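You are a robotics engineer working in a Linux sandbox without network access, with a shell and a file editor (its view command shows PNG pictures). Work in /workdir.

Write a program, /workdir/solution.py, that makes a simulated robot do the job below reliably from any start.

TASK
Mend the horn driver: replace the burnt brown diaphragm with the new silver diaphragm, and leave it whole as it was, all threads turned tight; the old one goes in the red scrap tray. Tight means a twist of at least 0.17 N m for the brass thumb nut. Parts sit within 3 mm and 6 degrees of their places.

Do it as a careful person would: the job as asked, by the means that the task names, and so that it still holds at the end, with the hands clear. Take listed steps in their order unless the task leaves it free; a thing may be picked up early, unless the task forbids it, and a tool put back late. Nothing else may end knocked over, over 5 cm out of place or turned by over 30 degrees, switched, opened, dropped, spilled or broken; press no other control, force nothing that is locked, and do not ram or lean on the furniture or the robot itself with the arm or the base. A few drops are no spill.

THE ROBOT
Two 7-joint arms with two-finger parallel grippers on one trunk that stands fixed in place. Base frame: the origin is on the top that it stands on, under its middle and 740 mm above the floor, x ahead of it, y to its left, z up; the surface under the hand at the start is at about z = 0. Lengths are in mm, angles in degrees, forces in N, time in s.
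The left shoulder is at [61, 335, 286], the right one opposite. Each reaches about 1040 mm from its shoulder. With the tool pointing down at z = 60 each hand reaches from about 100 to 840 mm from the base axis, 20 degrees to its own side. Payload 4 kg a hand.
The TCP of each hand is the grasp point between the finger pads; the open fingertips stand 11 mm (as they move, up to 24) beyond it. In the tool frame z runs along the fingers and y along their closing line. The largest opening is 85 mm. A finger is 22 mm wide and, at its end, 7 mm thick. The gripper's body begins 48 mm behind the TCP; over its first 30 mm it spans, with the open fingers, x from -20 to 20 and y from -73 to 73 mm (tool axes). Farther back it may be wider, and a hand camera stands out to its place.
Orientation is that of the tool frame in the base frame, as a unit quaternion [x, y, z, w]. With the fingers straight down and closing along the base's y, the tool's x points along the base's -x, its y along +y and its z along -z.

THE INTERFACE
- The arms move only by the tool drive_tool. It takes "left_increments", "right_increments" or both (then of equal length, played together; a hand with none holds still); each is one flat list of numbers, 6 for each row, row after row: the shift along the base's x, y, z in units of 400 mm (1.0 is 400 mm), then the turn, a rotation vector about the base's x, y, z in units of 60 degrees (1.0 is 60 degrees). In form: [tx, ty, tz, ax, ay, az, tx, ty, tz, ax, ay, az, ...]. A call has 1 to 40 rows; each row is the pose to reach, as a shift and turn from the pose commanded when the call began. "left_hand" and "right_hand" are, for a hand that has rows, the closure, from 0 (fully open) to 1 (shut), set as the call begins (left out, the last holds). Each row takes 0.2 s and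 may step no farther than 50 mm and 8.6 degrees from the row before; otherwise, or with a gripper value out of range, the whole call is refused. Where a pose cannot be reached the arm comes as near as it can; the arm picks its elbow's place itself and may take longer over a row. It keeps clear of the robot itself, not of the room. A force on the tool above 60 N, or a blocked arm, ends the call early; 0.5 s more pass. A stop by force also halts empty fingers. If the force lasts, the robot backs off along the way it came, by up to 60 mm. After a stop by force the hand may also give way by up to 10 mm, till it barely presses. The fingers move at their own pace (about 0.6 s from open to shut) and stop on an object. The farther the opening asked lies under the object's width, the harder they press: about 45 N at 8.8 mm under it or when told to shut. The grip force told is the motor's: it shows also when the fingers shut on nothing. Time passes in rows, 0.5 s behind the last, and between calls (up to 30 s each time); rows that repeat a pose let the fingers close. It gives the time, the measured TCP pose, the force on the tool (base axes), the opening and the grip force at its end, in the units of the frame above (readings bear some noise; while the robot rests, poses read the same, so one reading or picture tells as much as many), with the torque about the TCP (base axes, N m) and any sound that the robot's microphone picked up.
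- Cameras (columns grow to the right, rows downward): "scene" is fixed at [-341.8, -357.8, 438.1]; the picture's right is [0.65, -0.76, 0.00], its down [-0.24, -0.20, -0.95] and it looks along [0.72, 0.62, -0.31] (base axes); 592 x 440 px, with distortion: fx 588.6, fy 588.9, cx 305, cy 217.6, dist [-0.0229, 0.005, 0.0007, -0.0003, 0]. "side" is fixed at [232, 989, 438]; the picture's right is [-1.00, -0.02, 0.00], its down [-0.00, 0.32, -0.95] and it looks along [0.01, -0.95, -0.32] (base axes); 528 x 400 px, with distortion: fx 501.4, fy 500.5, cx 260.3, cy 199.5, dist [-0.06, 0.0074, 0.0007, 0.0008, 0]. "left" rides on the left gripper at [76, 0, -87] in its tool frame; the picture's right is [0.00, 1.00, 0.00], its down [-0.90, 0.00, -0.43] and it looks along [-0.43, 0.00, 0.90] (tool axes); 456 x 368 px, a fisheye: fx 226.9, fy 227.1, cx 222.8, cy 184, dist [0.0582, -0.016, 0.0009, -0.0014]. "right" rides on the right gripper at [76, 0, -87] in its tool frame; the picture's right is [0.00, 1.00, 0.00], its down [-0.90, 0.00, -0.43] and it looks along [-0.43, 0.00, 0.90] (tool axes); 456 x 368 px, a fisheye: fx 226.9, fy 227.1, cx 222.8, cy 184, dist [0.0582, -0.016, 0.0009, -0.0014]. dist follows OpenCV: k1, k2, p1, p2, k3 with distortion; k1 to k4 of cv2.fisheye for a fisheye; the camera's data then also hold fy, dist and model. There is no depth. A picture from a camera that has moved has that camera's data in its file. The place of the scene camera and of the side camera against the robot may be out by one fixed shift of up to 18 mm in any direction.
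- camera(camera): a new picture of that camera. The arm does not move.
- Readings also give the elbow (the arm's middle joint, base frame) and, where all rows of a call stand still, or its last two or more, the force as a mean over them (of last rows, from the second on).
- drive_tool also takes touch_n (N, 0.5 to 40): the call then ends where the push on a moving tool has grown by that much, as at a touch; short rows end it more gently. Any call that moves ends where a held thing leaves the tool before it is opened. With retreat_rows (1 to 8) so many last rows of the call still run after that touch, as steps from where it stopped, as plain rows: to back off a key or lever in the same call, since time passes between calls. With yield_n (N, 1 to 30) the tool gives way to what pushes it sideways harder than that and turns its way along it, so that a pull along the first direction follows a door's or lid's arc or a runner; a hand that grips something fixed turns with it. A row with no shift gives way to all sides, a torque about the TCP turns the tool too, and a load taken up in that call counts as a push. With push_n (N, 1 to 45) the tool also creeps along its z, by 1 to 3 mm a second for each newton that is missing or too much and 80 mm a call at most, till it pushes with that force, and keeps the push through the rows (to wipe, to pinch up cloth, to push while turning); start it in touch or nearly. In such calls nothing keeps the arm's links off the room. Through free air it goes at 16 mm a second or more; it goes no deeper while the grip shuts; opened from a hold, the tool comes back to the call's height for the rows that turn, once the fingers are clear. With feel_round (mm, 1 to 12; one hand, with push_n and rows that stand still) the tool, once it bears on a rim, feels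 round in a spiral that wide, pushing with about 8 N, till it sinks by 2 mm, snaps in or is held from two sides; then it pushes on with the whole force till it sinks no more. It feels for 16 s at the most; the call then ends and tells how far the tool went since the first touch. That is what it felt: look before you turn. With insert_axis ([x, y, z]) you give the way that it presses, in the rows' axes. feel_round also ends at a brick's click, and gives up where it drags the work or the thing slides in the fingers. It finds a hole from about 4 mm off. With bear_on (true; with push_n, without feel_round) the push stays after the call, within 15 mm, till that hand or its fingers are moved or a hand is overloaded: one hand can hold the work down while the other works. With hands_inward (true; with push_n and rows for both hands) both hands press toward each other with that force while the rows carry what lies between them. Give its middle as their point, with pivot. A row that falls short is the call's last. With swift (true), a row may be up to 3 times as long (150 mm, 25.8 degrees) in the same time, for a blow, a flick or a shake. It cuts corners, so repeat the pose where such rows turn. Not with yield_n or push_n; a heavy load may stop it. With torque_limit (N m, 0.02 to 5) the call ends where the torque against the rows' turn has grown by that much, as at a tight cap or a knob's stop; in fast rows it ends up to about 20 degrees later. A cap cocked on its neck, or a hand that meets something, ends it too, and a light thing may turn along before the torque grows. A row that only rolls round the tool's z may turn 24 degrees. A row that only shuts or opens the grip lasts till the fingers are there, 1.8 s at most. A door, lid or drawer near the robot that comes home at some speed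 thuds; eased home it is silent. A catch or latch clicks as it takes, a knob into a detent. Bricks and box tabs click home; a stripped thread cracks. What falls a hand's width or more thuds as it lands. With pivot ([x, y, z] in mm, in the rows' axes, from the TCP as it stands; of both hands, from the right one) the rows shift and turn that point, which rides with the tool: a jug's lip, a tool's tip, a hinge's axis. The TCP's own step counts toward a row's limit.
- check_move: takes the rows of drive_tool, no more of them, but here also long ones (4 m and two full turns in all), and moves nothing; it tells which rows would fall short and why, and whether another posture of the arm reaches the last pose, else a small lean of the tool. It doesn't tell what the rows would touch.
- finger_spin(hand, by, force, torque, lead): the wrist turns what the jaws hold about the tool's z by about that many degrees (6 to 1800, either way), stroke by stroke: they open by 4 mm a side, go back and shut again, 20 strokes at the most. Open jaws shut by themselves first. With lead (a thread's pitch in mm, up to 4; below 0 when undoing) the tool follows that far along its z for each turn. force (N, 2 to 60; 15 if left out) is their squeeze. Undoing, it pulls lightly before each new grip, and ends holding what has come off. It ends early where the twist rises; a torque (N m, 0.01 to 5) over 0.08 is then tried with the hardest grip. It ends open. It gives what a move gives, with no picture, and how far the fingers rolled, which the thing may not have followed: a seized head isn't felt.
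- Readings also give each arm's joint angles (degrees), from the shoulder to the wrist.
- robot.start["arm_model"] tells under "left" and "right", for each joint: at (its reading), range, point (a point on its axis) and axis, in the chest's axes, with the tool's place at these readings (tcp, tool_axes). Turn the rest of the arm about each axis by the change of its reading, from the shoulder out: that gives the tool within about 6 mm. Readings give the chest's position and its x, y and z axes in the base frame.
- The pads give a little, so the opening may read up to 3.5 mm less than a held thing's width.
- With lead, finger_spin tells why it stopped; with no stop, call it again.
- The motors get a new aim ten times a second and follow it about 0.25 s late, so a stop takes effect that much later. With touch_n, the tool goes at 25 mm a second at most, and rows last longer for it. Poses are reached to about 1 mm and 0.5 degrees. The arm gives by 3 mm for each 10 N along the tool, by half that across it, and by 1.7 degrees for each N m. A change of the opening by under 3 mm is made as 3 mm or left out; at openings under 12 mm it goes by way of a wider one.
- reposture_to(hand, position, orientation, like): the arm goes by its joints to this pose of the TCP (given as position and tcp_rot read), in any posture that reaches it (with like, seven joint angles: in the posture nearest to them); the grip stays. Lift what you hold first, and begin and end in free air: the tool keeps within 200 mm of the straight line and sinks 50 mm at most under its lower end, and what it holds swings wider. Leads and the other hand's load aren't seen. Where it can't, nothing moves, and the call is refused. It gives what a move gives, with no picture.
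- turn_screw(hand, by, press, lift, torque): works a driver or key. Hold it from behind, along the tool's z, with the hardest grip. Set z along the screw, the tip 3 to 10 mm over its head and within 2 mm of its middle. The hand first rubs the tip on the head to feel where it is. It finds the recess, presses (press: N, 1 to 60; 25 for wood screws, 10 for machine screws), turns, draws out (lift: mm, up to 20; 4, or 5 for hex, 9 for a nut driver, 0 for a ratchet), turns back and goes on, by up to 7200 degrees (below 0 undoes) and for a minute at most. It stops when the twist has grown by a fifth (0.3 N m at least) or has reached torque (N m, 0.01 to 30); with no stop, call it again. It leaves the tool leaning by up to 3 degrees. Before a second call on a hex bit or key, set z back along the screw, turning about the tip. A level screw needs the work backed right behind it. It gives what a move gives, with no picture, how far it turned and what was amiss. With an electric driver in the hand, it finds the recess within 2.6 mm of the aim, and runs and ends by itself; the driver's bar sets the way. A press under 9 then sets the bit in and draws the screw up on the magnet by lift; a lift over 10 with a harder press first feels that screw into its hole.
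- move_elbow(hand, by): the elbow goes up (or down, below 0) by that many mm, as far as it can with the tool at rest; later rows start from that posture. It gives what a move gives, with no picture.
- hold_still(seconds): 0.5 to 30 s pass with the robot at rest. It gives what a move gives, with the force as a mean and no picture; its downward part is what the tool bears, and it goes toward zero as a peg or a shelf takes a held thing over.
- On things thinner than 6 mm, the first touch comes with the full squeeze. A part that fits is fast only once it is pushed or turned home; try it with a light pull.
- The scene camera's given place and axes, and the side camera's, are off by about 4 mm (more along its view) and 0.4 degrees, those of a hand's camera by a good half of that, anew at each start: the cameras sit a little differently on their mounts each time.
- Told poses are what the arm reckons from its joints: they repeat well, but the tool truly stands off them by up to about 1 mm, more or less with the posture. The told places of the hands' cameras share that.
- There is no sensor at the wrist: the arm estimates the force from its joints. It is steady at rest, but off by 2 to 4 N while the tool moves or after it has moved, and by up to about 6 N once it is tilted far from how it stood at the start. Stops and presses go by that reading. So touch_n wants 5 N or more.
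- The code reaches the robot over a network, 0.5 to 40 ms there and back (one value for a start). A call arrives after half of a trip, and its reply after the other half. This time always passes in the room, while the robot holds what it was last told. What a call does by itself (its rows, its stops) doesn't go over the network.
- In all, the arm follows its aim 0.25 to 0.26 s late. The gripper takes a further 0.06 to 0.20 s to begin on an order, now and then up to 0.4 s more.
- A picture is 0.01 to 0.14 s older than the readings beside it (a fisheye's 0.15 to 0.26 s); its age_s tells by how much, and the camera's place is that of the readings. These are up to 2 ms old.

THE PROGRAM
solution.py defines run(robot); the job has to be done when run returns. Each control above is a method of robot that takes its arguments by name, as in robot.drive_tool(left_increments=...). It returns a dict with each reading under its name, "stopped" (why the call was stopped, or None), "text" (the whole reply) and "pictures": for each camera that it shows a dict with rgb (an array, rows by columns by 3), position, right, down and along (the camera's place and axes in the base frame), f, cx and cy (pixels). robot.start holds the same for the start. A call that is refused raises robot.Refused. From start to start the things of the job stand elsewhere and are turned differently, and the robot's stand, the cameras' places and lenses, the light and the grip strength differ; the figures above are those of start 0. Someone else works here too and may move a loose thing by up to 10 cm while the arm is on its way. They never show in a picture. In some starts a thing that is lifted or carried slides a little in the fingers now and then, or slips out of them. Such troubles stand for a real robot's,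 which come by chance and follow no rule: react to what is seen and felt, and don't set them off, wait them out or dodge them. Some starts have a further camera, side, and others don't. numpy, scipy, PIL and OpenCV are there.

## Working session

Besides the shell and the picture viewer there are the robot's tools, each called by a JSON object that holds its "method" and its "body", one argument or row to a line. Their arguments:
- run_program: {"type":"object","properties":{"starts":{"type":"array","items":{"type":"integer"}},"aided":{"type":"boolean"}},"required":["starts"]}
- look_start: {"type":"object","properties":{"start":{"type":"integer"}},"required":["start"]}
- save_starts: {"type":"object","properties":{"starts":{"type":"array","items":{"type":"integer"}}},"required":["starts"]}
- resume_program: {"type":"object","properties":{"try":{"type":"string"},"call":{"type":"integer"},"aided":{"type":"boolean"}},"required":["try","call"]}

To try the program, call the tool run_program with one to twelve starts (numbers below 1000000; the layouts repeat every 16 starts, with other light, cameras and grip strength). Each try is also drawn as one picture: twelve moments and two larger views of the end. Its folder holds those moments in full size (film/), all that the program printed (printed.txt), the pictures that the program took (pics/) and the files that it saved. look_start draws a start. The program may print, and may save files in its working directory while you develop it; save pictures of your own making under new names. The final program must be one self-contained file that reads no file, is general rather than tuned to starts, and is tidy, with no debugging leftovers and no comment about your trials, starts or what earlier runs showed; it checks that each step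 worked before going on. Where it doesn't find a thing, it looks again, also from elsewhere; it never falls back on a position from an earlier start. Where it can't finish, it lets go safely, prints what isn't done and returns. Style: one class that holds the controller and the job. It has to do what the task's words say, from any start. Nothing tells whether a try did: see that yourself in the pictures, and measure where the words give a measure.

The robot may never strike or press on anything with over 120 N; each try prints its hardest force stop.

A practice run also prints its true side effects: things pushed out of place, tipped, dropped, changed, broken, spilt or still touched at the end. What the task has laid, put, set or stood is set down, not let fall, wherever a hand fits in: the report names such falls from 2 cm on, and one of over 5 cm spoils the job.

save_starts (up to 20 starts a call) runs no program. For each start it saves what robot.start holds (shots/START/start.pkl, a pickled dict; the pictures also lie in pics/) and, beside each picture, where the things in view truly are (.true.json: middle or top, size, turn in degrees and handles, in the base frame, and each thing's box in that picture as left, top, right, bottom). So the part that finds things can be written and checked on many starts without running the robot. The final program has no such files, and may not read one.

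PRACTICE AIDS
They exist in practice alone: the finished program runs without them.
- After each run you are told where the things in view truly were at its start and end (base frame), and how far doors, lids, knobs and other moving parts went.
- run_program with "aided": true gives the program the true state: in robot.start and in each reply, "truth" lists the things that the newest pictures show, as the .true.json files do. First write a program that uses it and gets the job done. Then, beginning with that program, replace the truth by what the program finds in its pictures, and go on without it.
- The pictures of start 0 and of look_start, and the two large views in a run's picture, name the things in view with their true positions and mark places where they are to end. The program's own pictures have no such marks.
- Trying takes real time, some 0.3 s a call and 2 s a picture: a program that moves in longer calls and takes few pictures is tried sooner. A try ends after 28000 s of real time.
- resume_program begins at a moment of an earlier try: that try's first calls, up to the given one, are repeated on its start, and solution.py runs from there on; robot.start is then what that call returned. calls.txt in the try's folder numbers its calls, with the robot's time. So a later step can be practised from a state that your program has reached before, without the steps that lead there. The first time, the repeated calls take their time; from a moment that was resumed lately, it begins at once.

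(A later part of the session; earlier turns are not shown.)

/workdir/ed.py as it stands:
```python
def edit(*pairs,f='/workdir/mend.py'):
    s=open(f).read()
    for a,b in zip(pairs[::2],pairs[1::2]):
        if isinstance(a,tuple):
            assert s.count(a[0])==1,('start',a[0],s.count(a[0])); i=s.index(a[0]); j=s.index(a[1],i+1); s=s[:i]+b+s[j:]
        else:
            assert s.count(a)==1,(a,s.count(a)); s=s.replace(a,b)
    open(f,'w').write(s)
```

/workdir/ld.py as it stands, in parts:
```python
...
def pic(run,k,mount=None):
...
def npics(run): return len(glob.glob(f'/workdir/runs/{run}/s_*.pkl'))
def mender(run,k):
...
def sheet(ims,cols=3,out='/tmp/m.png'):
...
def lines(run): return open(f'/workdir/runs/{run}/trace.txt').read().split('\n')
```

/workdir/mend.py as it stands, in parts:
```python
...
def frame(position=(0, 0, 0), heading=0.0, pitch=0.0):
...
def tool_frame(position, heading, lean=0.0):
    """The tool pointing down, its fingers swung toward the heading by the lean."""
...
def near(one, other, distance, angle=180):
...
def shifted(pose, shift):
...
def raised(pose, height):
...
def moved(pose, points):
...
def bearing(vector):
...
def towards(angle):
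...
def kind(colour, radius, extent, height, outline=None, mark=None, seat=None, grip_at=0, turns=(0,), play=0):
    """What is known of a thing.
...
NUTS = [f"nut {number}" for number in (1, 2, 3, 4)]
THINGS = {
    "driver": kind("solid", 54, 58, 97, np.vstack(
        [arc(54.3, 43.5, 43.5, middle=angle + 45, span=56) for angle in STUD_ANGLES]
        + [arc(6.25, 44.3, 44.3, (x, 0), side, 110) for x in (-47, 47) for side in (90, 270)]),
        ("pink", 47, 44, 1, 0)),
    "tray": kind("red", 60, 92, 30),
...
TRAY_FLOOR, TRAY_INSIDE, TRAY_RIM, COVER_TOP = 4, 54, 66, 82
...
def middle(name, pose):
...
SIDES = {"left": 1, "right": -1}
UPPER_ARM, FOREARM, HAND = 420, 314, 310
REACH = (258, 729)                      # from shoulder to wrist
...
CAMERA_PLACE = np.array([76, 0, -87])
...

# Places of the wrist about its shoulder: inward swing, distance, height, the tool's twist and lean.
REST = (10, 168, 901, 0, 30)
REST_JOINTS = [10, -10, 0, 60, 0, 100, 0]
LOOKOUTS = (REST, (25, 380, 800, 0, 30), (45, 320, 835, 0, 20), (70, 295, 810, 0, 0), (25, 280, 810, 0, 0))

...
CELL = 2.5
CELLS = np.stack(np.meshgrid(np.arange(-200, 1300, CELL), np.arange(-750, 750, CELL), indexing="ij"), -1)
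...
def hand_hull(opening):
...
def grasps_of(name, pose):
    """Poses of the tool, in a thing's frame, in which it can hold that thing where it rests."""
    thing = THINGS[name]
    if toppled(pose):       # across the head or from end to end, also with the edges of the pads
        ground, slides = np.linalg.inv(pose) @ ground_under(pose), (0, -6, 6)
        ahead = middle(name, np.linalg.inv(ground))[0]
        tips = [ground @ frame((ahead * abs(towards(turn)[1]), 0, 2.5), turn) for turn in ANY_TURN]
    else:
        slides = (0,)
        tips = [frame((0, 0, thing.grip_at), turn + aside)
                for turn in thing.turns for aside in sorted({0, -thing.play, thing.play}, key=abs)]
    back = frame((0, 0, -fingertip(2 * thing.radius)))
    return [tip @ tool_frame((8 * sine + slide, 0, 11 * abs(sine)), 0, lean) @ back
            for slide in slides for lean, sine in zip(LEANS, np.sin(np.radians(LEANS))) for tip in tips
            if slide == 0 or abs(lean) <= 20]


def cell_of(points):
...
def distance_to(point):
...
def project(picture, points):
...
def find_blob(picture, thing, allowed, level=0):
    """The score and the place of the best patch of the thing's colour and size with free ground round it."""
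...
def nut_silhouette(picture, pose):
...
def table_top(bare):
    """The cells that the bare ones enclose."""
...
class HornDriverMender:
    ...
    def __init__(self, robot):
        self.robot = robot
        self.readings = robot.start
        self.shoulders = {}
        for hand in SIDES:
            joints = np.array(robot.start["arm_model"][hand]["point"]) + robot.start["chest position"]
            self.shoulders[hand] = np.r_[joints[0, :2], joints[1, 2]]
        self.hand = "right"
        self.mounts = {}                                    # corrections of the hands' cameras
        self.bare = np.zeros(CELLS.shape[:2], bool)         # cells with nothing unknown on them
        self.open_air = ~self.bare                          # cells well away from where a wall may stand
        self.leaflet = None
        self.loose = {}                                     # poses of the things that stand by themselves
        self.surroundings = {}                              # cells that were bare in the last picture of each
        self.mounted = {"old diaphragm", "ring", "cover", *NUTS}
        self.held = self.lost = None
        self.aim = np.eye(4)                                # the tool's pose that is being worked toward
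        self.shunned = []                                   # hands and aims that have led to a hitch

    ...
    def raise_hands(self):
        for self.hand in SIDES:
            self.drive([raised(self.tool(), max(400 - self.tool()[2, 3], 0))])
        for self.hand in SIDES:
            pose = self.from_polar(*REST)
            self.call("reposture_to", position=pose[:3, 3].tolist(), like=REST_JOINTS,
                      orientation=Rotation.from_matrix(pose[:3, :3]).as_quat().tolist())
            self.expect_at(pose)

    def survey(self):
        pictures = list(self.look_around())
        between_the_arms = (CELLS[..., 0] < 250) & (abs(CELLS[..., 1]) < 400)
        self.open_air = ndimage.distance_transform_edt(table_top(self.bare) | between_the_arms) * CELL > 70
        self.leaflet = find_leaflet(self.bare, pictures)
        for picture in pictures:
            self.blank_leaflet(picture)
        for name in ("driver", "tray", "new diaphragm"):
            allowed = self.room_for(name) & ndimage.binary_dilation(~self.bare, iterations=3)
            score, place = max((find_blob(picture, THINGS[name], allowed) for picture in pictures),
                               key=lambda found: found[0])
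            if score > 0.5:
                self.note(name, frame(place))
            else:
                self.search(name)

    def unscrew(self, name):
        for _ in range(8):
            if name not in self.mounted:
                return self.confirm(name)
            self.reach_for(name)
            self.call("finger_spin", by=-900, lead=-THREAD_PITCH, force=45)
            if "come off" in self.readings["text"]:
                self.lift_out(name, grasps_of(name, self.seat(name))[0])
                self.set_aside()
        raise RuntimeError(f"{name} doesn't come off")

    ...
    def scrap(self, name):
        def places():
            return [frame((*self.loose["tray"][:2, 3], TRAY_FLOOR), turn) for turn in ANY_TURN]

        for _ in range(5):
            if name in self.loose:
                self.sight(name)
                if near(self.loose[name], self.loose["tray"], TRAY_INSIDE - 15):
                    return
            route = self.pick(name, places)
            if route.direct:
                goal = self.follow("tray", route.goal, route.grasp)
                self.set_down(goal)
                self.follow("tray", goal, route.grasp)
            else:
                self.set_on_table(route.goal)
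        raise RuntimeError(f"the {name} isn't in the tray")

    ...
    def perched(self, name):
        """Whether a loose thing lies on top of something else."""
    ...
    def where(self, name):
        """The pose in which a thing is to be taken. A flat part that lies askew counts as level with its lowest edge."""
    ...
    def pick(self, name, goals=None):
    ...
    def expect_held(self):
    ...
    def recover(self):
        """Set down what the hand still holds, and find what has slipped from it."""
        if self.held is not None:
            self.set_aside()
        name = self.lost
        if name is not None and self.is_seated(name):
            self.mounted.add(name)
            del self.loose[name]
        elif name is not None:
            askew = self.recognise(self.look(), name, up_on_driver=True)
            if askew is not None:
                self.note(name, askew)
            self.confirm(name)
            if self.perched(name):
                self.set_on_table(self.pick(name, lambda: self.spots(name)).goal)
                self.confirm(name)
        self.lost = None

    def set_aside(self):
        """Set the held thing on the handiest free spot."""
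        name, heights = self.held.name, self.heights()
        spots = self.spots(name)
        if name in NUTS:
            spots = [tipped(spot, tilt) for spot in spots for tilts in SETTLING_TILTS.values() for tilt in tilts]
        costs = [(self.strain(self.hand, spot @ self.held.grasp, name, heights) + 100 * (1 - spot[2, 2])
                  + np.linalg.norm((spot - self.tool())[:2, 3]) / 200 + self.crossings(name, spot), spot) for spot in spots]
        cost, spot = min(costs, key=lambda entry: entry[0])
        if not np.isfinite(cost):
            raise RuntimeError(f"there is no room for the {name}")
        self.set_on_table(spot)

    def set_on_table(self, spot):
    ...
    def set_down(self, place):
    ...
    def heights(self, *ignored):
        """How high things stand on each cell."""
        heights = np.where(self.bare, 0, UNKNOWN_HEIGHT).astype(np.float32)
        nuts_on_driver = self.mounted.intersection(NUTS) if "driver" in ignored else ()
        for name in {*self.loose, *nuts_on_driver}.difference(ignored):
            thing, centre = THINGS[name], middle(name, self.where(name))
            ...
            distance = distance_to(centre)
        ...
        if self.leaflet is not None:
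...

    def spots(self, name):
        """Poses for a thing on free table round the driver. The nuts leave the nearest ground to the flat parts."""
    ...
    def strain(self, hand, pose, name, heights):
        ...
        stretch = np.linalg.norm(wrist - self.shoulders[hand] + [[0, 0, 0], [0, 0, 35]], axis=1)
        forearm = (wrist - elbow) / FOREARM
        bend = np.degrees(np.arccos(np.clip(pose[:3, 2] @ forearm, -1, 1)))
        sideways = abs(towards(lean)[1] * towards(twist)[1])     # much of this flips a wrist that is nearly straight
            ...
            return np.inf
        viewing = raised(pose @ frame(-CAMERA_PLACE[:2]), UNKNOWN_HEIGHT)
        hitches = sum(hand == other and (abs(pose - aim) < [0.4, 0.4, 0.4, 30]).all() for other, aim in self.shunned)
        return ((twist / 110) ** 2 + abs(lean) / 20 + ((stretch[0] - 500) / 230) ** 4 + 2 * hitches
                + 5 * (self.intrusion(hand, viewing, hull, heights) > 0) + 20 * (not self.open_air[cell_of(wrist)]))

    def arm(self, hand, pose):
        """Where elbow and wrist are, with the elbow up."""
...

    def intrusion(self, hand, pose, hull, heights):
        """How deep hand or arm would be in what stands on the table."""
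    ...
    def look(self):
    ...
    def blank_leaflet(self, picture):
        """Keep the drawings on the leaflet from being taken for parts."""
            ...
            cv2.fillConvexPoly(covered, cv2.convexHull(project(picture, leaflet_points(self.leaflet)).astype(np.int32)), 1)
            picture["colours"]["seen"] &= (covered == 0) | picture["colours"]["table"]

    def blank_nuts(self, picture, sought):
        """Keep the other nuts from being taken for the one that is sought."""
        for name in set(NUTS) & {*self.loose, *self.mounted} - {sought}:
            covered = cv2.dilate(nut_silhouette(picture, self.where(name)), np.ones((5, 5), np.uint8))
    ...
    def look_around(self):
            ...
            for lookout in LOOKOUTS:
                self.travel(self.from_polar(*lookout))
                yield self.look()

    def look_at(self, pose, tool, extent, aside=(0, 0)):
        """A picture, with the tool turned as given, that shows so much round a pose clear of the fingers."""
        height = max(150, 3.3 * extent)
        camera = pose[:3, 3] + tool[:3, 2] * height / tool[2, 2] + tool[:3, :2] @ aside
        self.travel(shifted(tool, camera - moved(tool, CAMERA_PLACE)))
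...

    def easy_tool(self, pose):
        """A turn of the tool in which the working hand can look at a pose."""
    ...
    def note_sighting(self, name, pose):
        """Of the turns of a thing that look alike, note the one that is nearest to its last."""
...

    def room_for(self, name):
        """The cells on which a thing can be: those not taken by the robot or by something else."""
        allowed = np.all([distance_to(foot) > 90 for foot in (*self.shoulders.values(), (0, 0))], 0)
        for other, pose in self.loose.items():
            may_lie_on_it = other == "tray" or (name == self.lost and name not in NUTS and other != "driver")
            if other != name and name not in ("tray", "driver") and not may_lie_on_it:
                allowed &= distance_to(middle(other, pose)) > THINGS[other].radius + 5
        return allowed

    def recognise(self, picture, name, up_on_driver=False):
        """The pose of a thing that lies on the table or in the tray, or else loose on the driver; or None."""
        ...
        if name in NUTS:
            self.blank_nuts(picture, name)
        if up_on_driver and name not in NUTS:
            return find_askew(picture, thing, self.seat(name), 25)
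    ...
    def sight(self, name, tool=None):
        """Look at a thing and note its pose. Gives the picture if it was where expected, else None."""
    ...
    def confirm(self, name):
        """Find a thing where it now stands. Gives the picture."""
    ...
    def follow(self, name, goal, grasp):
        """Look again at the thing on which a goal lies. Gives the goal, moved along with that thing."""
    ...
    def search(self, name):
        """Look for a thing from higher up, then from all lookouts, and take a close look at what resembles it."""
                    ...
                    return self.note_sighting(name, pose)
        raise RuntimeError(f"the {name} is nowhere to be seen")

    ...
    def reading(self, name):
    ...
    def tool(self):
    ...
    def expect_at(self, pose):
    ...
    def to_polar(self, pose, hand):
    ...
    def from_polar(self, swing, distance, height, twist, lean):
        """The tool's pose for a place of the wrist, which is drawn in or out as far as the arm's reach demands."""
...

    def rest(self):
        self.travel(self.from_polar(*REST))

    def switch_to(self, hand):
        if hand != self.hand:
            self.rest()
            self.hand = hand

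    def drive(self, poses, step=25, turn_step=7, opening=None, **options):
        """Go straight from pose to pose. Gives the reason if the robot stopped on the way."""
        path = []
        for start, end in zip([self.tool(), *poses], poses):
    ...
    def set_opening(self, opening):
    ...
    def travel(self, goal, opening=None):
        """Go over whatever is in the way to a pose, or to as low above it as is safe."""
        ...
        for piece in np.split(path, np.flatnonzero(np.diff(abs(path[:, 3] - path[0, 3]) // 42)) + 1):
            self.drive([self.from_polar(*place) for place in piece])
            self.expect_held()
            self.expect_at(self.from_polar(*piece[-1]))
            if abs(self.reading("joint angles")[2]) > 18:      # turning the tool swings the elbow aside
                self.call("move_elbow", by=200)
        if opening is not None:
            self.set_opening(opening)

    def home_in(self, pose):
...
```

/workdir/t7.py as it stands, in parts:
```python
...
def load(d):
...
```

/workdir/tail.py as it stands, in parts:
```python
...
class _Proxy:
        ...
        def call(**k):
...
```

View /tmp/m.png

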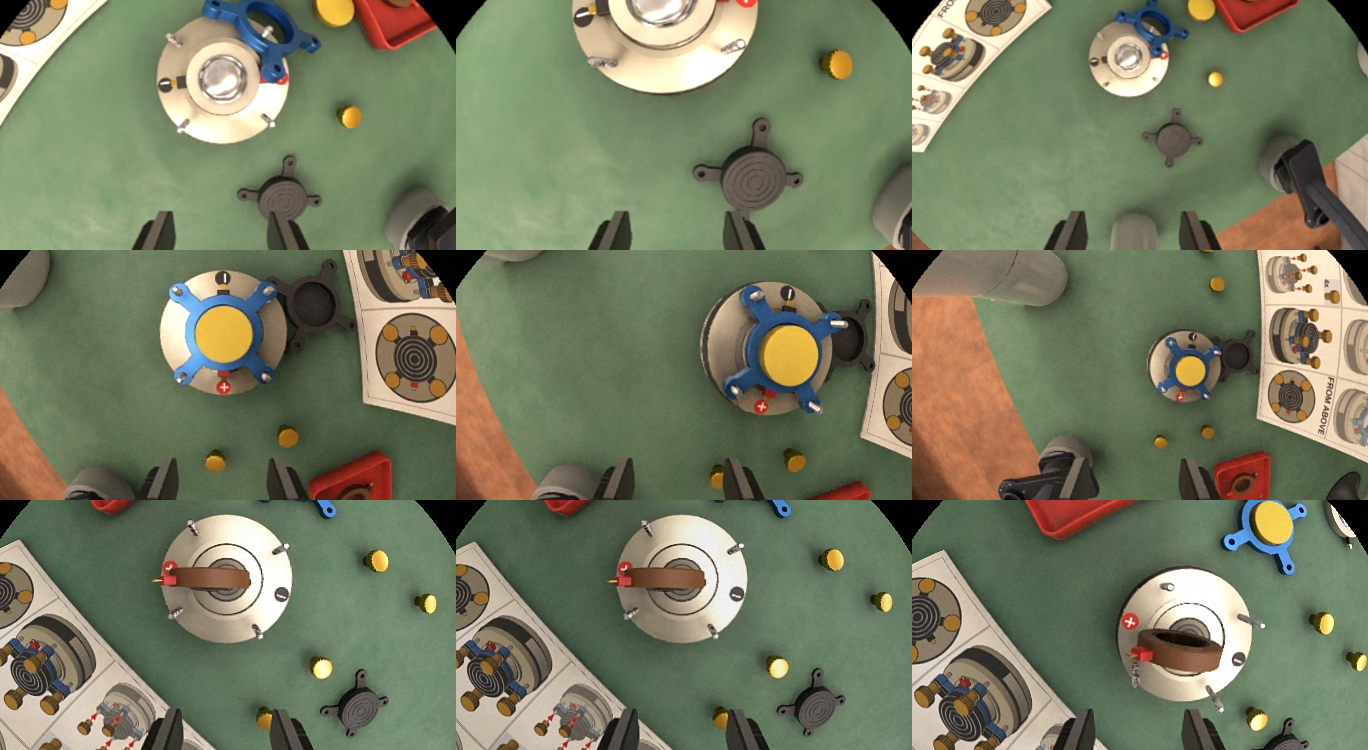

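```bash
cd /workdir && cat t28.py; timeout 500 python t28.py; python - <<'E'
from ev import *
r='019_start66'
L=lines(r); i=[i for i,l in enumerate(L) if l.endswith('PIC 44')][0]
import re
for l in [l for l in L[i:i+130] if 'hold_' not in l and 'drive' not in l and 'move_' not in l][:45]: print(re.sub(r' +',' ',l)[:120])
E
```

```text
from ev import *
import re,collections
S=collections.defaultdict(list)
for d in sorted(glob.glob('runs/01[26]_start*')+glob.glob('runs/013_start*')):
    r=d.split('/')[1]; L=lines(r); t0=None; name=None
    for i,l in enumerate(L):
        q=re.search(r'> lift_out \(([^,]+)',l)
        if q:
            name=q[1]; x=[re.search(r' (\d+)s drive <(\S+) (\S+) (\S+)',m) for m in L[i:i+8]]; x=[v for v in x if v]
            if x: t0=[float(v) for v in x[0].groups()]
        if 'held thing left' in l or ('is not in the fingers' in l and 'is not in' not in L[i-1] and 'held thing left' not in L[i-1] and '013' not in r):
            x=[re.search(r' (\d+)s \w+ <(\S+) (\S+) (\S+)',m) for m in L[i-6:i+1]]; x=[float(v) for v in [v for v in x if v][-1].groups()]
            print(r,name,'dt',x[0]-t0[0],'dist',round(np.hypot(x[1]-t0[1],x[2]-t0[2])),'z',t0[3],'->',x[3])
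        q=re.search(r'> recognise \(pic, ([^,)]+)',l)
        if q: cur=q[1]
        if '< recognise' in l and '= fit' in L[i-1] and 'nut' not in cur and '016' in r: S[cur].append((float(L[i-1].split()[-1][:-1]),r[-2:]))
for k,v in S.items(): v.sort(); print(k,len(v),v[:7],'median',v[len(v)//2][0])
r='016_start48'; m=mender(r,93); p=pic(r,93); A=m.tool()@m.held.seen; print(f(m.tool()),f(A),f(fit_outline(p,THINGS['ring'].outline,A)[0]),fit_outline(p,THINGS['ring'].outline,A)[1]); L=lines(r); i=[i for i,l in enumerate(L) if l.endswith('PIC 93')][0]; print(L[i+1]); i=[i for i,l in enumerate(L) if l.endswith('PIC 91')][0]; print(L[i+1])
sheet([crop(p,project(p,A[:3,3]),120,720,[outline_px(p,THINGS['ring'].outline,fit_outline(p,THINGS['ring'].outline,A)[0])])],1)
012_start21 ring dt 3.0 dist 105 z 32.4 -> 79.5
012_start4 nut 1 dt 1.0 dist 7 z 49.0 -> 80.8
013_start18 nut 1 dt 2.0 dist 80 z 38.7 -> 82.2
013_start18 nut 1 dt 1.0 dist 31 z 38.9 -> 74.5
013_start18 nut 1 dt 3.0 dist 161 z 34.9 -> 89.3
013_start18 nut 1 dt 15.0 dist 319 z 38.4 -> 117.5
013_start8 nut 1 dt 0.0 dist 0 z 49.1 -> 49.1
013_start8 nut 1 dt 0.0 dist 0 z 49.2 -> 49.2
013_start8 nut 1 dt 9.0 dist 313 z 38.7 -> 68.6
016_start48 cover dt 3.0 dist 230 z 32.7 -> 146.5
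016_start52 nut 4 dt 5.0 dist 65 z 49.2 -> 148.4
016_start54 cover dt 2.0 dist 147 z 107.5 -> 107.8
016_start54 nut 3 dt 1.0 dist 29 z 48.4 -> 94.1
016_start56 new diaphragm dt 2.0 dist 101 z 32.6 -> 82.3
016_start56 nut 2 dt 1.0 dist 22 z 48.6 -> 81.1
driver 796 [(0.5, '48'), (0.52, '53'), (0.52, '62'), (0.58, '54'), (0.61, '55'), (0.64, '52'), (0.64, '57')] median 0.98
cover 33 [(0.31, '54'), (0.31, '54'), (0.34, '48'), (0.36, '54'), (0.4, '48'), (0.43, '54'), (0.52, '54')] median 0.78
ring 27 [(0.63, '62'), (0.67, '49'), (0.68, '48'), (0.69, '49'), (0.69, '61'), (0.7, '48'), (0.71, '57')] median 0.81
old diaphragm 22 [(0.61, '57'), (0.62, '59'), (0.64, '55'), (0.64, '56'), (0.66, '49'), (0.69, '48'), (0.72, '51')] median 0.8
new diaphragm 49 [(0.69, '55'), (0.7, '55'), (0.85, '62'), (0.86, '49'), (0.88, '48'), (0.88, '51'), (0.88, '55')] median 0.93
<159.0 61.0 152.4 h64.8> <159.9 60.7 130.5 h-115.3> <160.0 61.2 130.5 h-117.3> 0.30625
   = fit <159.9 60.7 130.5 h-115.3 t0.6> -> (<160.0 61.3 130.5 h-117.2 t0.6>, 0.29)
   = fit <348.5 -201.4 0.0 h-149.9 t0.0> -> (<349.6 -201.8 0.0 h-150.2 t0.0>, 0.66)
 #231 PIC 44
 #236 PIC 45
 > recognise (pic, nut 2)
 #240 PIC 46
 #244 PIC 47
 > recognise (pic, nut 2)
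 #248 PIC 48
 #252 PIC 49
 > recognise (pic, nut 2)
 #257 PIC 50
 #261 PIC 51
 > recognise (pic, nut 2)
 #265 PIC 52
 #270 PIC 53
 > recognise (pic, nut 2)
 > rest ()
 #276 PIC 54
 #281 PIC 55
 > recognise (pic, nut 2)
 #285 PIC 56
 #289 PIC 57
 > recognise (pic, nut 2)
 #293 PIC 58
 #297 PIC 59
 > recognise (pic, nut 2)
 = fit <399.7 68.1 0.0 h0.0 t0.0> -> (<401.2 68.1 1.9 h-0.0 t0.0>, 0.11)
 < recognise <401.2 68.1 0.0 h-0.0 t0.0>
> sight (nut 2)
 #300 PIC 60
 > recognise (pic, nut 2, False)
 > search (nut 2)
 #303 PIC 61
 #306 PIC 62
 > recognise (pic, nut 2)
 #309 PIC 63
 #312 PIC 64
 > recognise (pic, nut 2)
 = fit <418.2 73.2 0.0 h0.0 t0.0> -> (<419.1 70.9 4.4 h0.0 t0.0>, 0.11)
 < recognise <419.1 70.9 0.0 h0.0 t0.0>
> sight (nut 2)
 #315 PIC 65
 > recognise (pic, nut 2, False)
 > search (nut 2)
 #318 PIC 66
 #321 PIC 67
```

```bash
cd /workdir && python - <<'E'
from ev import *
r='019_start66'; ims=[]
for k,pl in ((59,(401,68)),(64,(419,71)),(40,(418,137))):
    m=mender(r,k); p=pic(r,k); m.blank_leaflet(p); m.blank_nuts(p,'nut 2')
    a=np.array(p['rgb']); b=a//2; b[p['colours']['brass']&p['colours']['seen']]=(255,255,0); c=project(p,[*pl,12]).astype(int); cv2.circle(b,tuple(map(int,c)),10,(255,0,0))
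    ims+= [Image.fromarray(a[:250]),Image.fromarray(b[:250])]
sheet(ims[::2]+ims[1::2])
E
```

```text
(no output)
```

View /tmp/m.png

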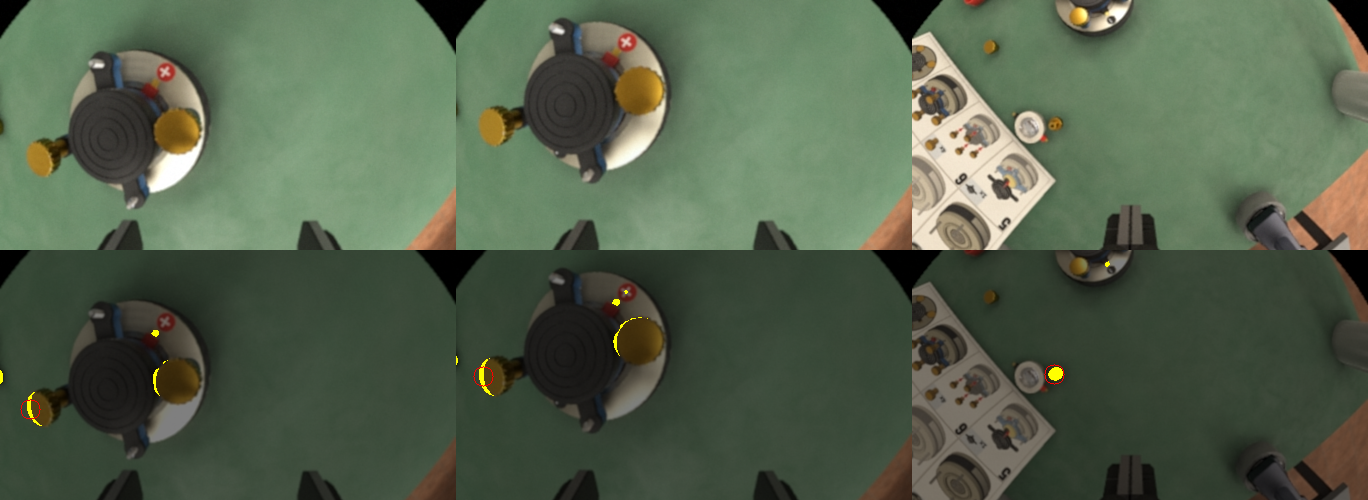

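```bash
cd /workdir && cat > t33.py <<'E'
from ev import *
import re
for d in sorted(glob.glob(f'runs/{sys.argv[1]}_start*')):
    r=d.split('/')[1]; L=lines(r); m=mender(r,min(14,npics(r)))
    D=ndimage.distance_transform_edt(table_top(m.bare)|(CELLS[..., 0] < 250) & (abs(CELLS[..., 1]) < 400))*CELL
    T=table_top(m.bare); edges=[(lambda v:(int(v.min()),int(v.max())) if len(v) else None)(CELLS[cell_of([x,0])[0],:,1][T[cell_of([x,0])[0]]]) for x in (250,500)]
    best={}
    for l in L:
        q=re.search(r'#(\d+) \d+s \w+ <(\S+) (\S+) (\S+) h(\S+) t(\S+)>.*J\[([^]]*)\]',l)
        if not q or int(q[1])<8: continue
        J=np.array(q[7].split(),float); P=np.array([float(q[i]) for i in (2,3,4)]); W=P[:2]-310*np.sin(np.radians(float(q[6])))*towards(float(q[5]))
        c=[]
        for h in SIDES:
            E=m.shoulders[h][:2]+420*np.sin(np.radians(J[1]))*towards(-SIDES[h]*J[0]); ez=m.shoulders[h][2]+420*np.cos(np.radians(J[1]))
            c.append((abs(np.linalg.norm(np.r_[E-W,ez-P[2]-310*np.cos(np.radians(float(q[6])))])-314),h,E))
        e,h,E=min(c,key=lambda v:v[0])
        if e>25: continue
        out=SIDES[h]*E[1]
        if out>best.get(h,(0,))[0]: best[h]=(round(out),int(E[0]),'#'+q[1],int(J[2]),q[6])
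    print(r,int(r.split('start')[1])%16,edges,best)
E
timeout 280 python t33.py 019; timeout 280 python t33.py 016
```

```text
019_start64 0 [(-580, 747), (-585, 747)] {'right': (397, 3, '#589', 23, '30.0'), 'left': (348, -10, '#40', 3, '29.8')}
019_start65 1 [(-385, 517), (-387, 515)] {'right': (377, -4, '#515', 16, '29.9'), 'left': (343, -11, '#41', 0, '30.0')}
019_start66 2 [(-420, 490), (-445, 465)] {'right': (363, -13, '#734', 9, '26.4'), 'left': (349, -10, '#273', 3, '29.7')}
019_start67 3 [(-482, 747), (-502, 747)] {'right': (398, -33, '#547', 11, '23.2'), 'left': (417, -5, '#1190', 23, '26.5')}
019_start68 4 [(-530, 747), (-512, 747)] {'right': (357, -7, '#665', 8, '29.7'), 'left': (348, -10, '#40', 2, '30.1')}
019_start69 5 [(-462, 747), (-457, 747)] {'right': (377, -4, '#1279', 16, '30.1'), 'left': (362, -13, '#160', 5, '23.2')}
019_start73 9 [(-430, 485), (-412, 500)] {'right': (373, -32, '#513', 10, '23.0'), 'left': (419, 243, '#533', -49, '57.8')}
019_start74 10 [(-412, 505), (-385, 535)] {'right': (398, 332, '#245', -55, '0.3'), 'left': (407, 346, '#534', -49, '29.9')}
019_start76 12 [(-480, 427), (-507, 402)] {'right': (489, 256, '#818', -33, '0.0'), 'left': (348, -10, '#40', 2, '30.0')}
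019_start77 13 [(-370, 545), (-347, 567)] {'right': (366, -11, '#857', 10, '29.9'), 'left': (382, 0, '#1151', 19, '29.9')}
019_start78 14 [(-432, 467), (-442, 457)] {'right': (422, 325, '#523', -41, '40.3'), 'left': (366, -11, '#845', 11, '29.9')}
019_start79 15 [(-407, 492), (-400, 502)] {'right': (355, -8, '#431', 6, '29.8'), 'left': (361, -13, '#744', 8, '30.1')}
016_start48 0 [(-587, 747), (-592, 747)] {'right': (399, 6, '#686', 24, '29.9'), 'left': (345, -11, '#40', 2, '30.0')}
016_start49 1 [(-385, 515), (-390, 512)] {'right': (365, 389, '#278', -54, '0.7'), 'left': (393, 0, '#538', 21, '30.2')}
016_start51 3 [(-477, 747), (-497, 747)] {'right': (348, -10, '#22', 3, '30.3'), 'left': (430, 334, '#691', -84, '0.4')}
016_start52 4 [(-525, 747), (-512, 747)] {'right': (418, 9, '#830', 28, '30.0'), 'left': (354, 293, '#902', -84, '1.8')}
016_start53 5 [(-457, 747), (-450, 747)] {'right': (382, 33, '#497', 7, '0.1'), 'left': (355, -16, '#154', 0, '23.1')}
016_start54 6 [(-645, 595), (-407, 747)] {'right': (406, 3, '#637', 25, '29.9'), 'left': (368, -18, '#566', 10, '23.2')}
016_start55 7 [(-502, 747), (-495, 747)] {'right': (407, 4, '#541', 25, '30.0'), 'left': (364, -28, '#580', 5, '27.2')}
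016_start56 8 [(-455, 442), (-460, 440)] {'right': (372, -48, '#531', 2, '23.6'), 'left': (393, 0, '#568', 18, '23.2')}
016_start57 9 [(-425, 477), (-407, 495)] {'right': (369, -10, '#468', 14, '23.4'), 'left': (380, -2, '#507', 18, '29.8')}
016_start59 11 [(-405, 502), (-427, 480)] {'right': (347, -11, '#23', 2, '30.1'), 'left': (401, -31, '#455', 14, '23.3')}
016_start61 13 [(-365, 540), (-340, 565)] {'right': (348, -10, '#23', 2, '30.0'), 'left': (402, 373, '#652', -58, '0.4')}
016_start62 14 [(-432, 467), (-442, 460)] {'right': (351, -9, '#642', 4, '30.0'), 'left': (362, -5, '#1221', 10, '29.9')}
```

```bash
cd /workdir && python - <<'E'
from ev import *
import re
def around(r,n,a=4,b=2):
    L=[l for l in lines(r) if ' J[' in l and 'hold_' not in l]; i=[i for i,l in enumerate(L) if f'#{n} ' in l][0]
    print(r)
    for l in L[i-a:i+b+1]: print(re.sub(r' F\[.*? g\S+','',re.sub(r' +',' ',l))[:130])
around('019_start74',534); around('016_start61',652); around('016_start51',691); around('019_start78',523); around('016_start56',568);around('019_start67',1190)
m=mender('019_start73',20); print(m.shoulders); s=pickle.load(open('shots/9/start.pkl','rb')); print(s['arm_model']['left'])
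E
```

```text
019_start74
 #528 1593s drive <439.6 26.0 71.1 h42.9 t0.2> J[40 44 -6 89 5 48 -4] 
 #531 1603s drive <412.2 -220.7 501.5 h17.5 t23.5> J[18 -8 2 83 0 82 1] 
 #532 1605s drive <377.7 -273.9 631.9 h10.1 t29.7> J[ 16 -10 3 61 2 100 -1] 
 #533 1610s drive <406.1 185.1 219.9 h-31.2 t30.1> J[ 19 0 3 134 -25 18 37] 
 #534 1613s drive <419.1 144.4 57.5 h-40.3 t29.9> J[-15 45 -49 141 -41 -32 66] 
 #535 1615s move_ <419.1 144.5 57.5 h-40.3 t29.9> J[ 3 35 -22 142 -5 -23 27] {'by': 200}
 #538 1619s drive <490.1 82.1 62.0 h-40.5 t30.1> J[ 12 37 -17 125 -9 -11 27] 
016_start61
 #648 1806s drive <513.9 171.0 109.6 h-6.9 t0.0> J[ 16 36 -5 96 4 49 -16] {'left_hand': 0.8}
 #649 1808s drive <513.9 171.0 109.6 h-6.8 t0.0> J[ 16 36 -5 96 4 49 -16] 
 #650 1808s drive <513.9 171.0 109.6 h-6.8 t0.0> J[ 16 36 -5 96 4 49 -16] 
 #651 1810s drive <513.9 171.0 109.5 h-6.8 t0.0> J[ 16 36 -5 96 4 49 -16] {'left_hand': 0.6235294117647059}
 #652 1873s finge <513.8 171.1 107.5 h132.6 t0.4> J[-13 50 -58 95 48 62 168] {'by': 950.0, 'lead': 0.8, 'force': 15, 'torque': 0.2
 #653 1876s drive <507.9 145.9 131.6 h168.6 t0.3> J[ -7 45 -51 92 38 62 137] 
 #654 1878s move_ <507.9 145.7 131.5 h168.5 t0.3> J[ 22 34 0 94 0 52 169] {'by': 200}
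016_start51
 #687 1947s drive <311.2 168.3 131.8 h-53.5 t0.6> J[ 29 15 -5 128 3 38 17] 
 #688 1948s drive <308.9 165.9 126.4 h-53.5 t0.6> J[ 30 16 -5 128 3 36 16] 
 #689 1950s drive <309.1 166.3 114.7 h-53.4 t0.6> J[ 30 18 -5 129 4 34 16] {'touch_n': 7} STOP stopped in row 8 (left hand): the f
 #690 2013s finge <308.0 166.4 113.1 h86.2 t1.0> J[-18 48 -82 129 59 60 175] {'by': 950.0, 'lead': 0.8, 'force': 15, 'torque': 0.2
 #691 2015s drive <293.6 165.8 131.9 h125.0 t0.4> J[-20 44 -84 128 52 60 140] 
 #692 2017s move_ <293.7 165.7 132.0 h124.8 t0.4> J[ -5 21 -50 128 25 40 173] {'by': 200}
 #693 2020s drive <285.9 165.2 131.9 h164.3 t0.3> J[ 0 19 -45 130 21 39 136] 
019_start78
 #517 1640s drive <230.0 197.3 26.0 h68.6 t40.1> J[ 84 47 14 125 9 -31 -19] {'right_hand': 0.4}
 #520 1643s drive <230.3 197.5 35.7 h68.5 t40.0> J[ 84 46 14 125 9 -30 -19] 
 #521 1648s drive <469.2 121.2 120.4 h53.0 t40.2> J[ 44 36 -2 113 21 -9 -14] 
 #522 1651s drive <633.0 -26.0 160.7 h39.5 t39.7> J[ 7 38 -24 101 29 5 -9] 
 #523 1654s drive <720.3 -186.3 203.1 h30.5 t40.3> J[-19 42 -41 92 32 18 -1] {'right_hand': 0.19999999999999996}
 #525 1657s drive <720.2 -186.3 203.1 h30.4 t40.3> J[-19 42 -40 92 32 18 -1] {'right_hand': 0.4}
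 #526 1661s drive <563.2 7.8 152.6 h34.0 t0.5> J[ 19 52 -35 61 28 74 -16] 
016_start56
 #556 1645s drive <503.5 -12.8 153.0 h-37.7 t0.2> J[ 50 43 23 75 -17 66 13] 
 #557 1646s move_ <503.6 -13.1 153.0 h-37.7 t0.2> J[ 45 42 14 75 -10 65 7] {'by': 200}
 #562 1655s drive <319.7 -33.6 71.0 h-54.3 t0.1> J[ 59 36 7 105 -6 40 6] 
 #565 1658s drive <294.9 -37.4 70.8 h-57.8 t0.4> J[ 61 35 6 107 -6 38 6] 
 #568 1664s drive <387.4 206.8 499.7 h-20.7 t23.2> J[ 46 -12 18 85 6 83 -6] 
 #569 1667s drive <377.9 273.5 632.1 h-9.9 t30.0> J[ 44 -12 20 61 10 100 -8] 
 #570 1667s move_ <377.9 273.4 632.0 h-9.9 t30.0> J[ 44 -12 20 61 10 100 -8] {'by': 200}
019_start67
 #1180 2942s drive <278.7 52.5 129.2 h-52.0 t0.1> J[ 63 21 15 119 -8 40 9] 
 #1183 2948s drive <314.3 212.2 500.2 h-24.8 t0.4> J[ 50 -3 24 74 1 109 -1] 
 #1184 2949s move_ <314.3 212.0 500.1 h-25.0 t0.4> J[ 50 -3 24 74 1 109 -1] {'by': 200}
 #1187 2956s drive <281.9 59.5 129.2 h-50.1 t0.5> J[ 63 21 16 120 -8 41 8] 
 #1190 2962s drive <375.6 245.2 565.9 h-15.4 t26.5> J[ 53 -15 23 75 12 92 -11] 
 #1191 2964s drive <378.8 273.5 632.3 h-10.0 t29.7> J[ 51 -12 24 61 13 101 -10] 
 #1192 2964s move_ <378.7 273.6 632.2 h-10.0 t29.8> J[ 51 -12 24 61 13 101 -10] {'by': 200}
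{'left': array([ 60. , 329.9, 285.8]), 'right': array([  60. , -330.1,  285.8])}
{'at': [4.41, 14.89, -26.35, 83.83, 6.6, 82.8, 149.19], 'range': [[-175.0, 175.0], [-126.0, 126.0], [-175.0, 175.0], [2.0, 145.0], [-175.0, 175.0], [-117.0, 117.0], [-175.0, 175.0]], 'point': [[60.0, 330.0, -128.3], [60.4, 335.4, 0.0], [114.8, 337.6, 203.4], [165.5, 327.9, 407.4], [339.9, 216.5, 382.1], [430.1, 162.5, 368.8], [430.1, 162.3, 201.4]], 'axis': [[0.0, 0.0, -1.0], [0.0769, 0.997, 0.0], [0.2561, -0.0197, 0.9664], [0.4965, 0.8605, -0.114], [0.8521, -0.5082, -0.125], [0.5123, 0.8588, 0.0], [0.0002, -0.0002, -1.0]], 'slides': [False, False, False, False, False, False, False], 'tcp': [430.1, 162.3, 59.3], 'tool_axes': [[-1.0, 0.0002, -0.0002], [0.0002, 1.0, -0.0002], [0.0002, -0.0002, -1.0]]}
```

```bash
cd /workdir && cat > e.py <<'E'
from ed import edit
edit('"driver": kind("solid", 54, 58, 97,','"driver": kind("solid", 54, 58, 84,',
'''        nuts_on_driver = self.mounted.intersection(NUTS) if "driver" in ignored else ()
''','''        nuts_on_driver = self.mounted.intersection(NUTS) if "driver" in self.loose else ()
''',
'LOOKOUTS = (REST, (25, 380, 800, 0, 30),','LOOKOUTS = ((25, 380, 800, 0, 30),',
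('''        for self.hand in SIDES:
            pose = self.from_polar(*REST)''','    def survey('),'''        for self.hand in SIDES:
            self.rest()

''',
('    def rest(self):','    def switch_to('),'''    def rest(self):
        pose = self.from_polar(*REST)
        if self.tool()[2, 3] < FREE_HEIGHT - 30:
            self.travel(self.from_polar(*LOOKOUTS[0]))
        if not near(self.tool(), pose, 6, 3):
            self.call("reposture_to", position=pose[:3, 3].tolist(), like=REST_JOINTS,
                      orientation=Rotation.from_matrix(pose[:3, :3]).as_quat().tolist())
            self.expect_held()
            self.expect_at(pose)

''',
'max(400 - self.tool()[2, 3], 0)','max(FREE_HEIGHT - self.tool()[2, 3], 0)',
'''
# Places of the wrist about''','''FREE_HEIGHT = 400                       # above all that stands on the table

# Places of the wrist about''',
'''                self.travel(self.from_polar(*lookout))
                yield self.look()
''','''                self.travel(self.from_polar(*lookout))
                yield self.look()
            self.rest()
            yield self.look()
''',
# wrist
('''        forearm = (wrist - elbow) / FOREARM
''','''        viewing = raised('''),'''        bend, skew = self.wrist_angles(hand, pose)
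        if stretch.min() < REACH[0] or stretch.max() > REACH[1] or bend > 112 or skew > 0.2:
            return np.inf
        hull = hand_hull(2 * THINGS[name].radius + 12)
        if self.intrusion(hand, pose, hull, heights) > 0:
            return np.inf
''',
'''((stretch[0] - 500) / 230) ** 4 + 2 * hitches
''','''((stretch[0] - 500) / 230) ** 4 + 5 * skew + 2 * hitches
''',
'''    def arm(self, hand, pose):''','''    def wrist_angles(self, hand, pose):
        """The wrist's bend, and the sine of the tool's skew to the arm's plane where that would swing the elbow out."""
        elbow, wrist = self.arm(hand, pose)
        forearm = (wrist - elbow) / FOREARM
        bend = np.degrees(np.arccos(np.clip(pose[:3, 2] @ forearm, -1, 1)))
        twist, lean = self.to_polar(pose, hand)[3:]
        skew, bent_down = abs(towards(lean)[1] * towards(twist)[1]), lean < 0 or pose[2, 2] < forearm[2]
        return bend, skew * (skew > 0.68 * towards(bend)[1] * bent_down)

    def arm(self, hand, pose):''',
('''        height = max(150, 3.3 * extent)
''','''    def easy_tool('''),'''        in_line = tool_frame((), bearing(pose[:3, 3] - self.shoulders[self.hand]), self.to_polar(tool, self.hand)[4])
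        for view in (tool, in_line):
            camera = pose[:3, 3] + view[:3, 2] * max(150, 3.3 * extent) / view[2, 2] + view[:3, :2] @ aside
            view = shifted(view, camera - moved(view, CAMERA_PLACE))
            if self.wrist_angles(self.hand, view)[1] < 0.1:
                break
        self.travel(view)
        return self.look()

''',
'''"""A picture, with the tool turned as given, that shows so much round a pose clear of the fingers."""''',
'''"""A picture that shows so much round a pose clear of the fingers, if possible with the tool turned as given."""''',
'''            self.drive([self.from_polar(*place) for place in piece])
            self.expect_held()
            self.expect_at(self.from_polar(*piece[-1]))
            if abs(self.reading("joint angles")[2]) > 18:      # turning the tool swings the elbow aside
                self.call("move_elbow", by=200)
        if opening is not None:
            self.set_opening(opening)
''','''            self.lift_elbow()
            self.drive([self.from_polar(*place) for place in piece])
            self.expect_held()
            self.expect_at(self.from_polar(*piece[-1]))
        self.lift_elbow()
        if opening is not None:
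            self.set_opening(opening)

    def lift_elbow(self):
        """Turning the tool swings the elbow aside; bring it back up."""
        if abs(self.reading("joint angles")[2]) > 18:
            self.call("move_elbow", by=200)
''',
# search
('''        for name in set(NUTS) & {*self.loose, *self.mounted} - {sought}:''','''            picture["colours"]["seen"] &= (covered == 0) | picture["colours"]["table"]

    def look_around'''),'''        margin = np.ones((5, 5) if self.hand in self.mounts else (21, 21), np.uint8)
        for name in set(NUTS) & {*self.loose, *self.mounted} - {sought} if sought in NUTS else ():
            covered = cv2.dilate(nut_silhouette(picture, self.where(name)), margin)
''',
'''        if name in NUTS:
            self.blank_nuts(picture, name)
''','''        self.blank_nuts(picture, name)
''',
('    def room_for(','    def recognise('),'''    def room_for(self, name):
        """The cells on which a thing is sought: not those of the robot, the driver, or something that looks like it."""
        allowed = np.all([distance_to(foot) > 90 for foot in (*self.shoulders.values(), (0, 0))], 0)
        for other, pose in self.loose.items():
            alike = "pad" in (name, other) or {name, other} <= set(NUTS)
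            if other not in (name, "tray") and (alike or other == "driver"):
                allowed &= distance_to(middle(other, pose)) > THINGS[other].radius + 5
        return allowed

''',
('''        thing = THINGS[name]

        def pictures():''','''        raise RuntimeError(f"the {name} is nowhere'''),'''        thing, unchecked = THINGS[name], self.room_for(name)

        def pictures():
            yield self.look()
            for pose in [self.loose[known] for known in (name, "driver") if known in self.loose]:
                under_other_hand = SIDES[self.hand] * pose[1, 3] < -150
                yield self.look_at(pose, self.easy_tool(pose), 80 if under_other_hand else 110, (40, 0))
            yield from self.look_around()

        for picture in pictures():
            self.blank_nuts(picture, name)
            in_front = CELLS[..., 0] > np.where(SIDES[self.hand] * CELLS[..., 1] < -150, 200, -40)
            score, place = find_blob(picture, thing, unchecked * in_front)
            if score > 0.3:
                guess = frame((*place, thing.height / 2))
                pose = self.recognise(self.look_at(guess, self.easy_tool(guess), thing.extent, (15, 0)), name)
                if pose is not None:
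                    return self.note_sighting(name, pose)
                unchecked = unchecked * np.where(distance_to(place) < 20, 0.6, 1)
''',
# scrap
('''        for _ in range(5):
            if name in self.loose:
                self.sight(name)''','''        raise RuntimeError(f"the {name} isn't in the tray")'''),'''        def in_tray():
            return name in self.loose and near(self.loose[name], self.loose["tray"], TRAY_INSIDE)

        for _ in range(5):
            try:
                route = self.pick(name, places)
            except RuntimeError:
                if self.lost is None and in_tray():
                    return
                raise
            if route.direct:
                goal = self.follow("tray", route.goal, route.grasp)
                self.set_down(goal)
                self.follow("tray", goal, route.grasp)
            else:
                self.set_on_table(route.goal)
            self.sight(name)
            if in_tray():
                return
''',
'''                self.set_on_table(self.pick(name, lambda: self.spots(name)).goal)
                self.confirm(name)
        self.lost = None
''','''                self.set_on_table(self.pick(name, lambda: self.spots(name)).goal)
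                self.confirm(name)
            self.lost = None
            for other in [other for other, pose in self.loose.items() if other != name and near(pose, found, 100)]:
                self.confirm(other)
        self.lost = None
''',
'''            self.confirm(name)
            if self.perched(name):
''','''            self.confirm(name)
            found = self.loose[name]
            if self.perched(name):
''',
'"""Set down what the hand still holds, and find what has slipped from it."""','"""Set down what the hand still holds. Find what has slipped from it, and what that may have knocked aside."""',
)
E
python e.py && python -c "import mend" && (timeout 560 python t8.py 9 1 0 3 4 5 6 7 > /tmp/a.txt 2>&1 &  timeout 560 python t8.py 2 8 12 14 10 11 13 15 > /tmp/b.txt 2>&1; wait); cat /tmp/a.txt /tmp/b.txt | sed 's/nut[1-4]:[rl] tw[-0-9]*>[-0-9]*\(\[[^]]*\]\)\? *|\? *//g; s/\. */ /g'
```

```text
9 40 s covr:r tw10>-2[460 -80 ] | ring:r tw10>-14[480 78 ] | oldm:r* tw10>-7[ 672 -250 ] | oldm:l tw-5>-11 L53[978 24 ] | newm:r* tw-27>28 L10[ 632 -178 ] | newm:r tw-15>10 | ring:r tw-14>10 | covr:r tw-2>10 | 
1 37 s covr:r tw43>-7[ 620 -258 ] | ring:r tw43>7[ 442 -165 ] | oldm:r* tw43>88[645 35 ] | oldm:l tw-11>1 L53[979 3 ] | newm:r tw-63>43 | ring:r tw7>43 | covr:r tw-7>43 | 
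0 34 s covr:r tw-9>14[228 338 ] | ring:r tw-9>-15[ 582 -192 ] | oldm:r tw-9>15[379 -9 ] | newm:r* tw-21>75[342 262 ] | newm:r tw-65>-9 | ring:r tw-15>-9 | covr:r tw14>-9 | 
3 32 s covr:r tw-5>-3[565 -5 ] | ring:r tw-5>-12[185 45 ] | oldm:r tw-5>-13[ 302 -108 ] | newm:l tw-30>-94 | ring:l tw-36>-4 | covr:l tw26>-4 | 
4 31 s covr:r tw0>-12[170 18 ] | ring:l tw-24>51[742 218 ] | oldm:r tw0>-2[ 347 -150 ] | newm:r* tw63>126[238 270 ] | newm:r tw-14>0 | ring:l tw51>-24 | covr:r tw-12>0 | 
5 34 s covr:r tw-14>11[370 28 ] | ring:r tw-14>-15[218 250 ] | oldm:r tw-14>3[217 -89 ] | newm:r tw60>-14 | ring:r tw-15>-14 | covr:r tw11>-14 | 
6 34 s covr:r tw-21>-14[222 242 ] | ring:l tw-6>-10[ 232 -145 ] | oldm:l tw-6>27[  39 -148 ] | newm:l* tw6>-6[435 220 ] | newm:r tw-26>69 | ring:l tw-10>-6 | covr:r tw-14>-21 | 
7 36 s covr:r tw6>-7[342 322 ] | ring:r tw6>-12[180 38 ] | oldm:r tw6>-13[ 277 -125 ] | newm:r* tw69>-23 L20[382 210 ] | newm:r tw121>6 | ring:r tw-12>6 | covr:r tw-7>6 | 
2 37 s covr:r tw45>-10[ 498 -255 ] | ring:r tw45>-13[342 -70 ] | oldm:r* tw-45>-13[ 682 -190 ] | oldm:r tw-14>5 L10[725 -15 ] | newm:r tw129>-45 | ring:r tw-13>45 | covr:r tw-10>45 | 
8 37 s covr:r tw28>13[ 495 -198 ] | ring:r tw28>-10[ 718 -210 ] | oldm:r* tw-62>18[465 38 ] | oldm:r tw-28>2 L20[853 -70 ] | newm:l tw83>-4 | ring:r tw-10>28 | covr:r tw13>28 | 
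12 40 s covr:r tw-42>5[ 392 -172 ] | ring:r tw-42>-3[ 658 -300 ] | oldm:r* tw-42>42[ 700 -118 ] | oldm:r tw2>10 L30[ 910 -149 ] | newm:r tw57>-42 | ring:r tw-3>-42 | covr:r tw5>-42 | 
14 40 s covr:l tw-38>-10[512 -52 ] | ring:r tw-22>-15[ 715 -158 ] | oldm:r* tw-22>-42[500 72 ] | oldm:r tw-4>-9 L40[943 -61 ] | newm:r* tw-25>31[ 458 -192 ] | newm:l tw37>-38 | ring:r tw-15>-22 | covr:r tw-62>-22 | 
10 39 s covr:r tw-41>-9[ 550 -252 ] | ring:r tw-41>-10[435 -12 ] | oldm:r* tw-41>-84[ 362 -192 ] | oldm:l tw0>15 L30[893 67 ] | newm:l tw113>-26 | ring:l tw18>64 | covr:r tw-9>-41 | 
11 40 s covr:r tw16>8[ 548 -138 ] | ring:r tw16>7[408 138 ] | oldm:r* tw-74>-42[ 668 -205 ] | oldm:r tw-2>-11 L30[864 -58 ] | newm:r tw-1>-74 | ring:r tw7>16 | covr:r tw8>16 | 
13 36 s covr:r tw8>-12[440 10 ] | ring:r tw8>6[722 -40 ] | oldm:l tw-77>15[711 154 ] | newm:r tw-27>8 | ring:r tw6>8 | covr:r tw-12>8 | 
15 38 s covr:r tw29>12[ 582 -165 ] | ring:l tw2>12[668 130 ] | oldm:r* tw29>-8[ 770 -225 ] | oldm:r tw-11>8 L30[827 9 ] | newm:r tw46>29 | ring:l tw12>2 | covr:r tw12>29 | 
```

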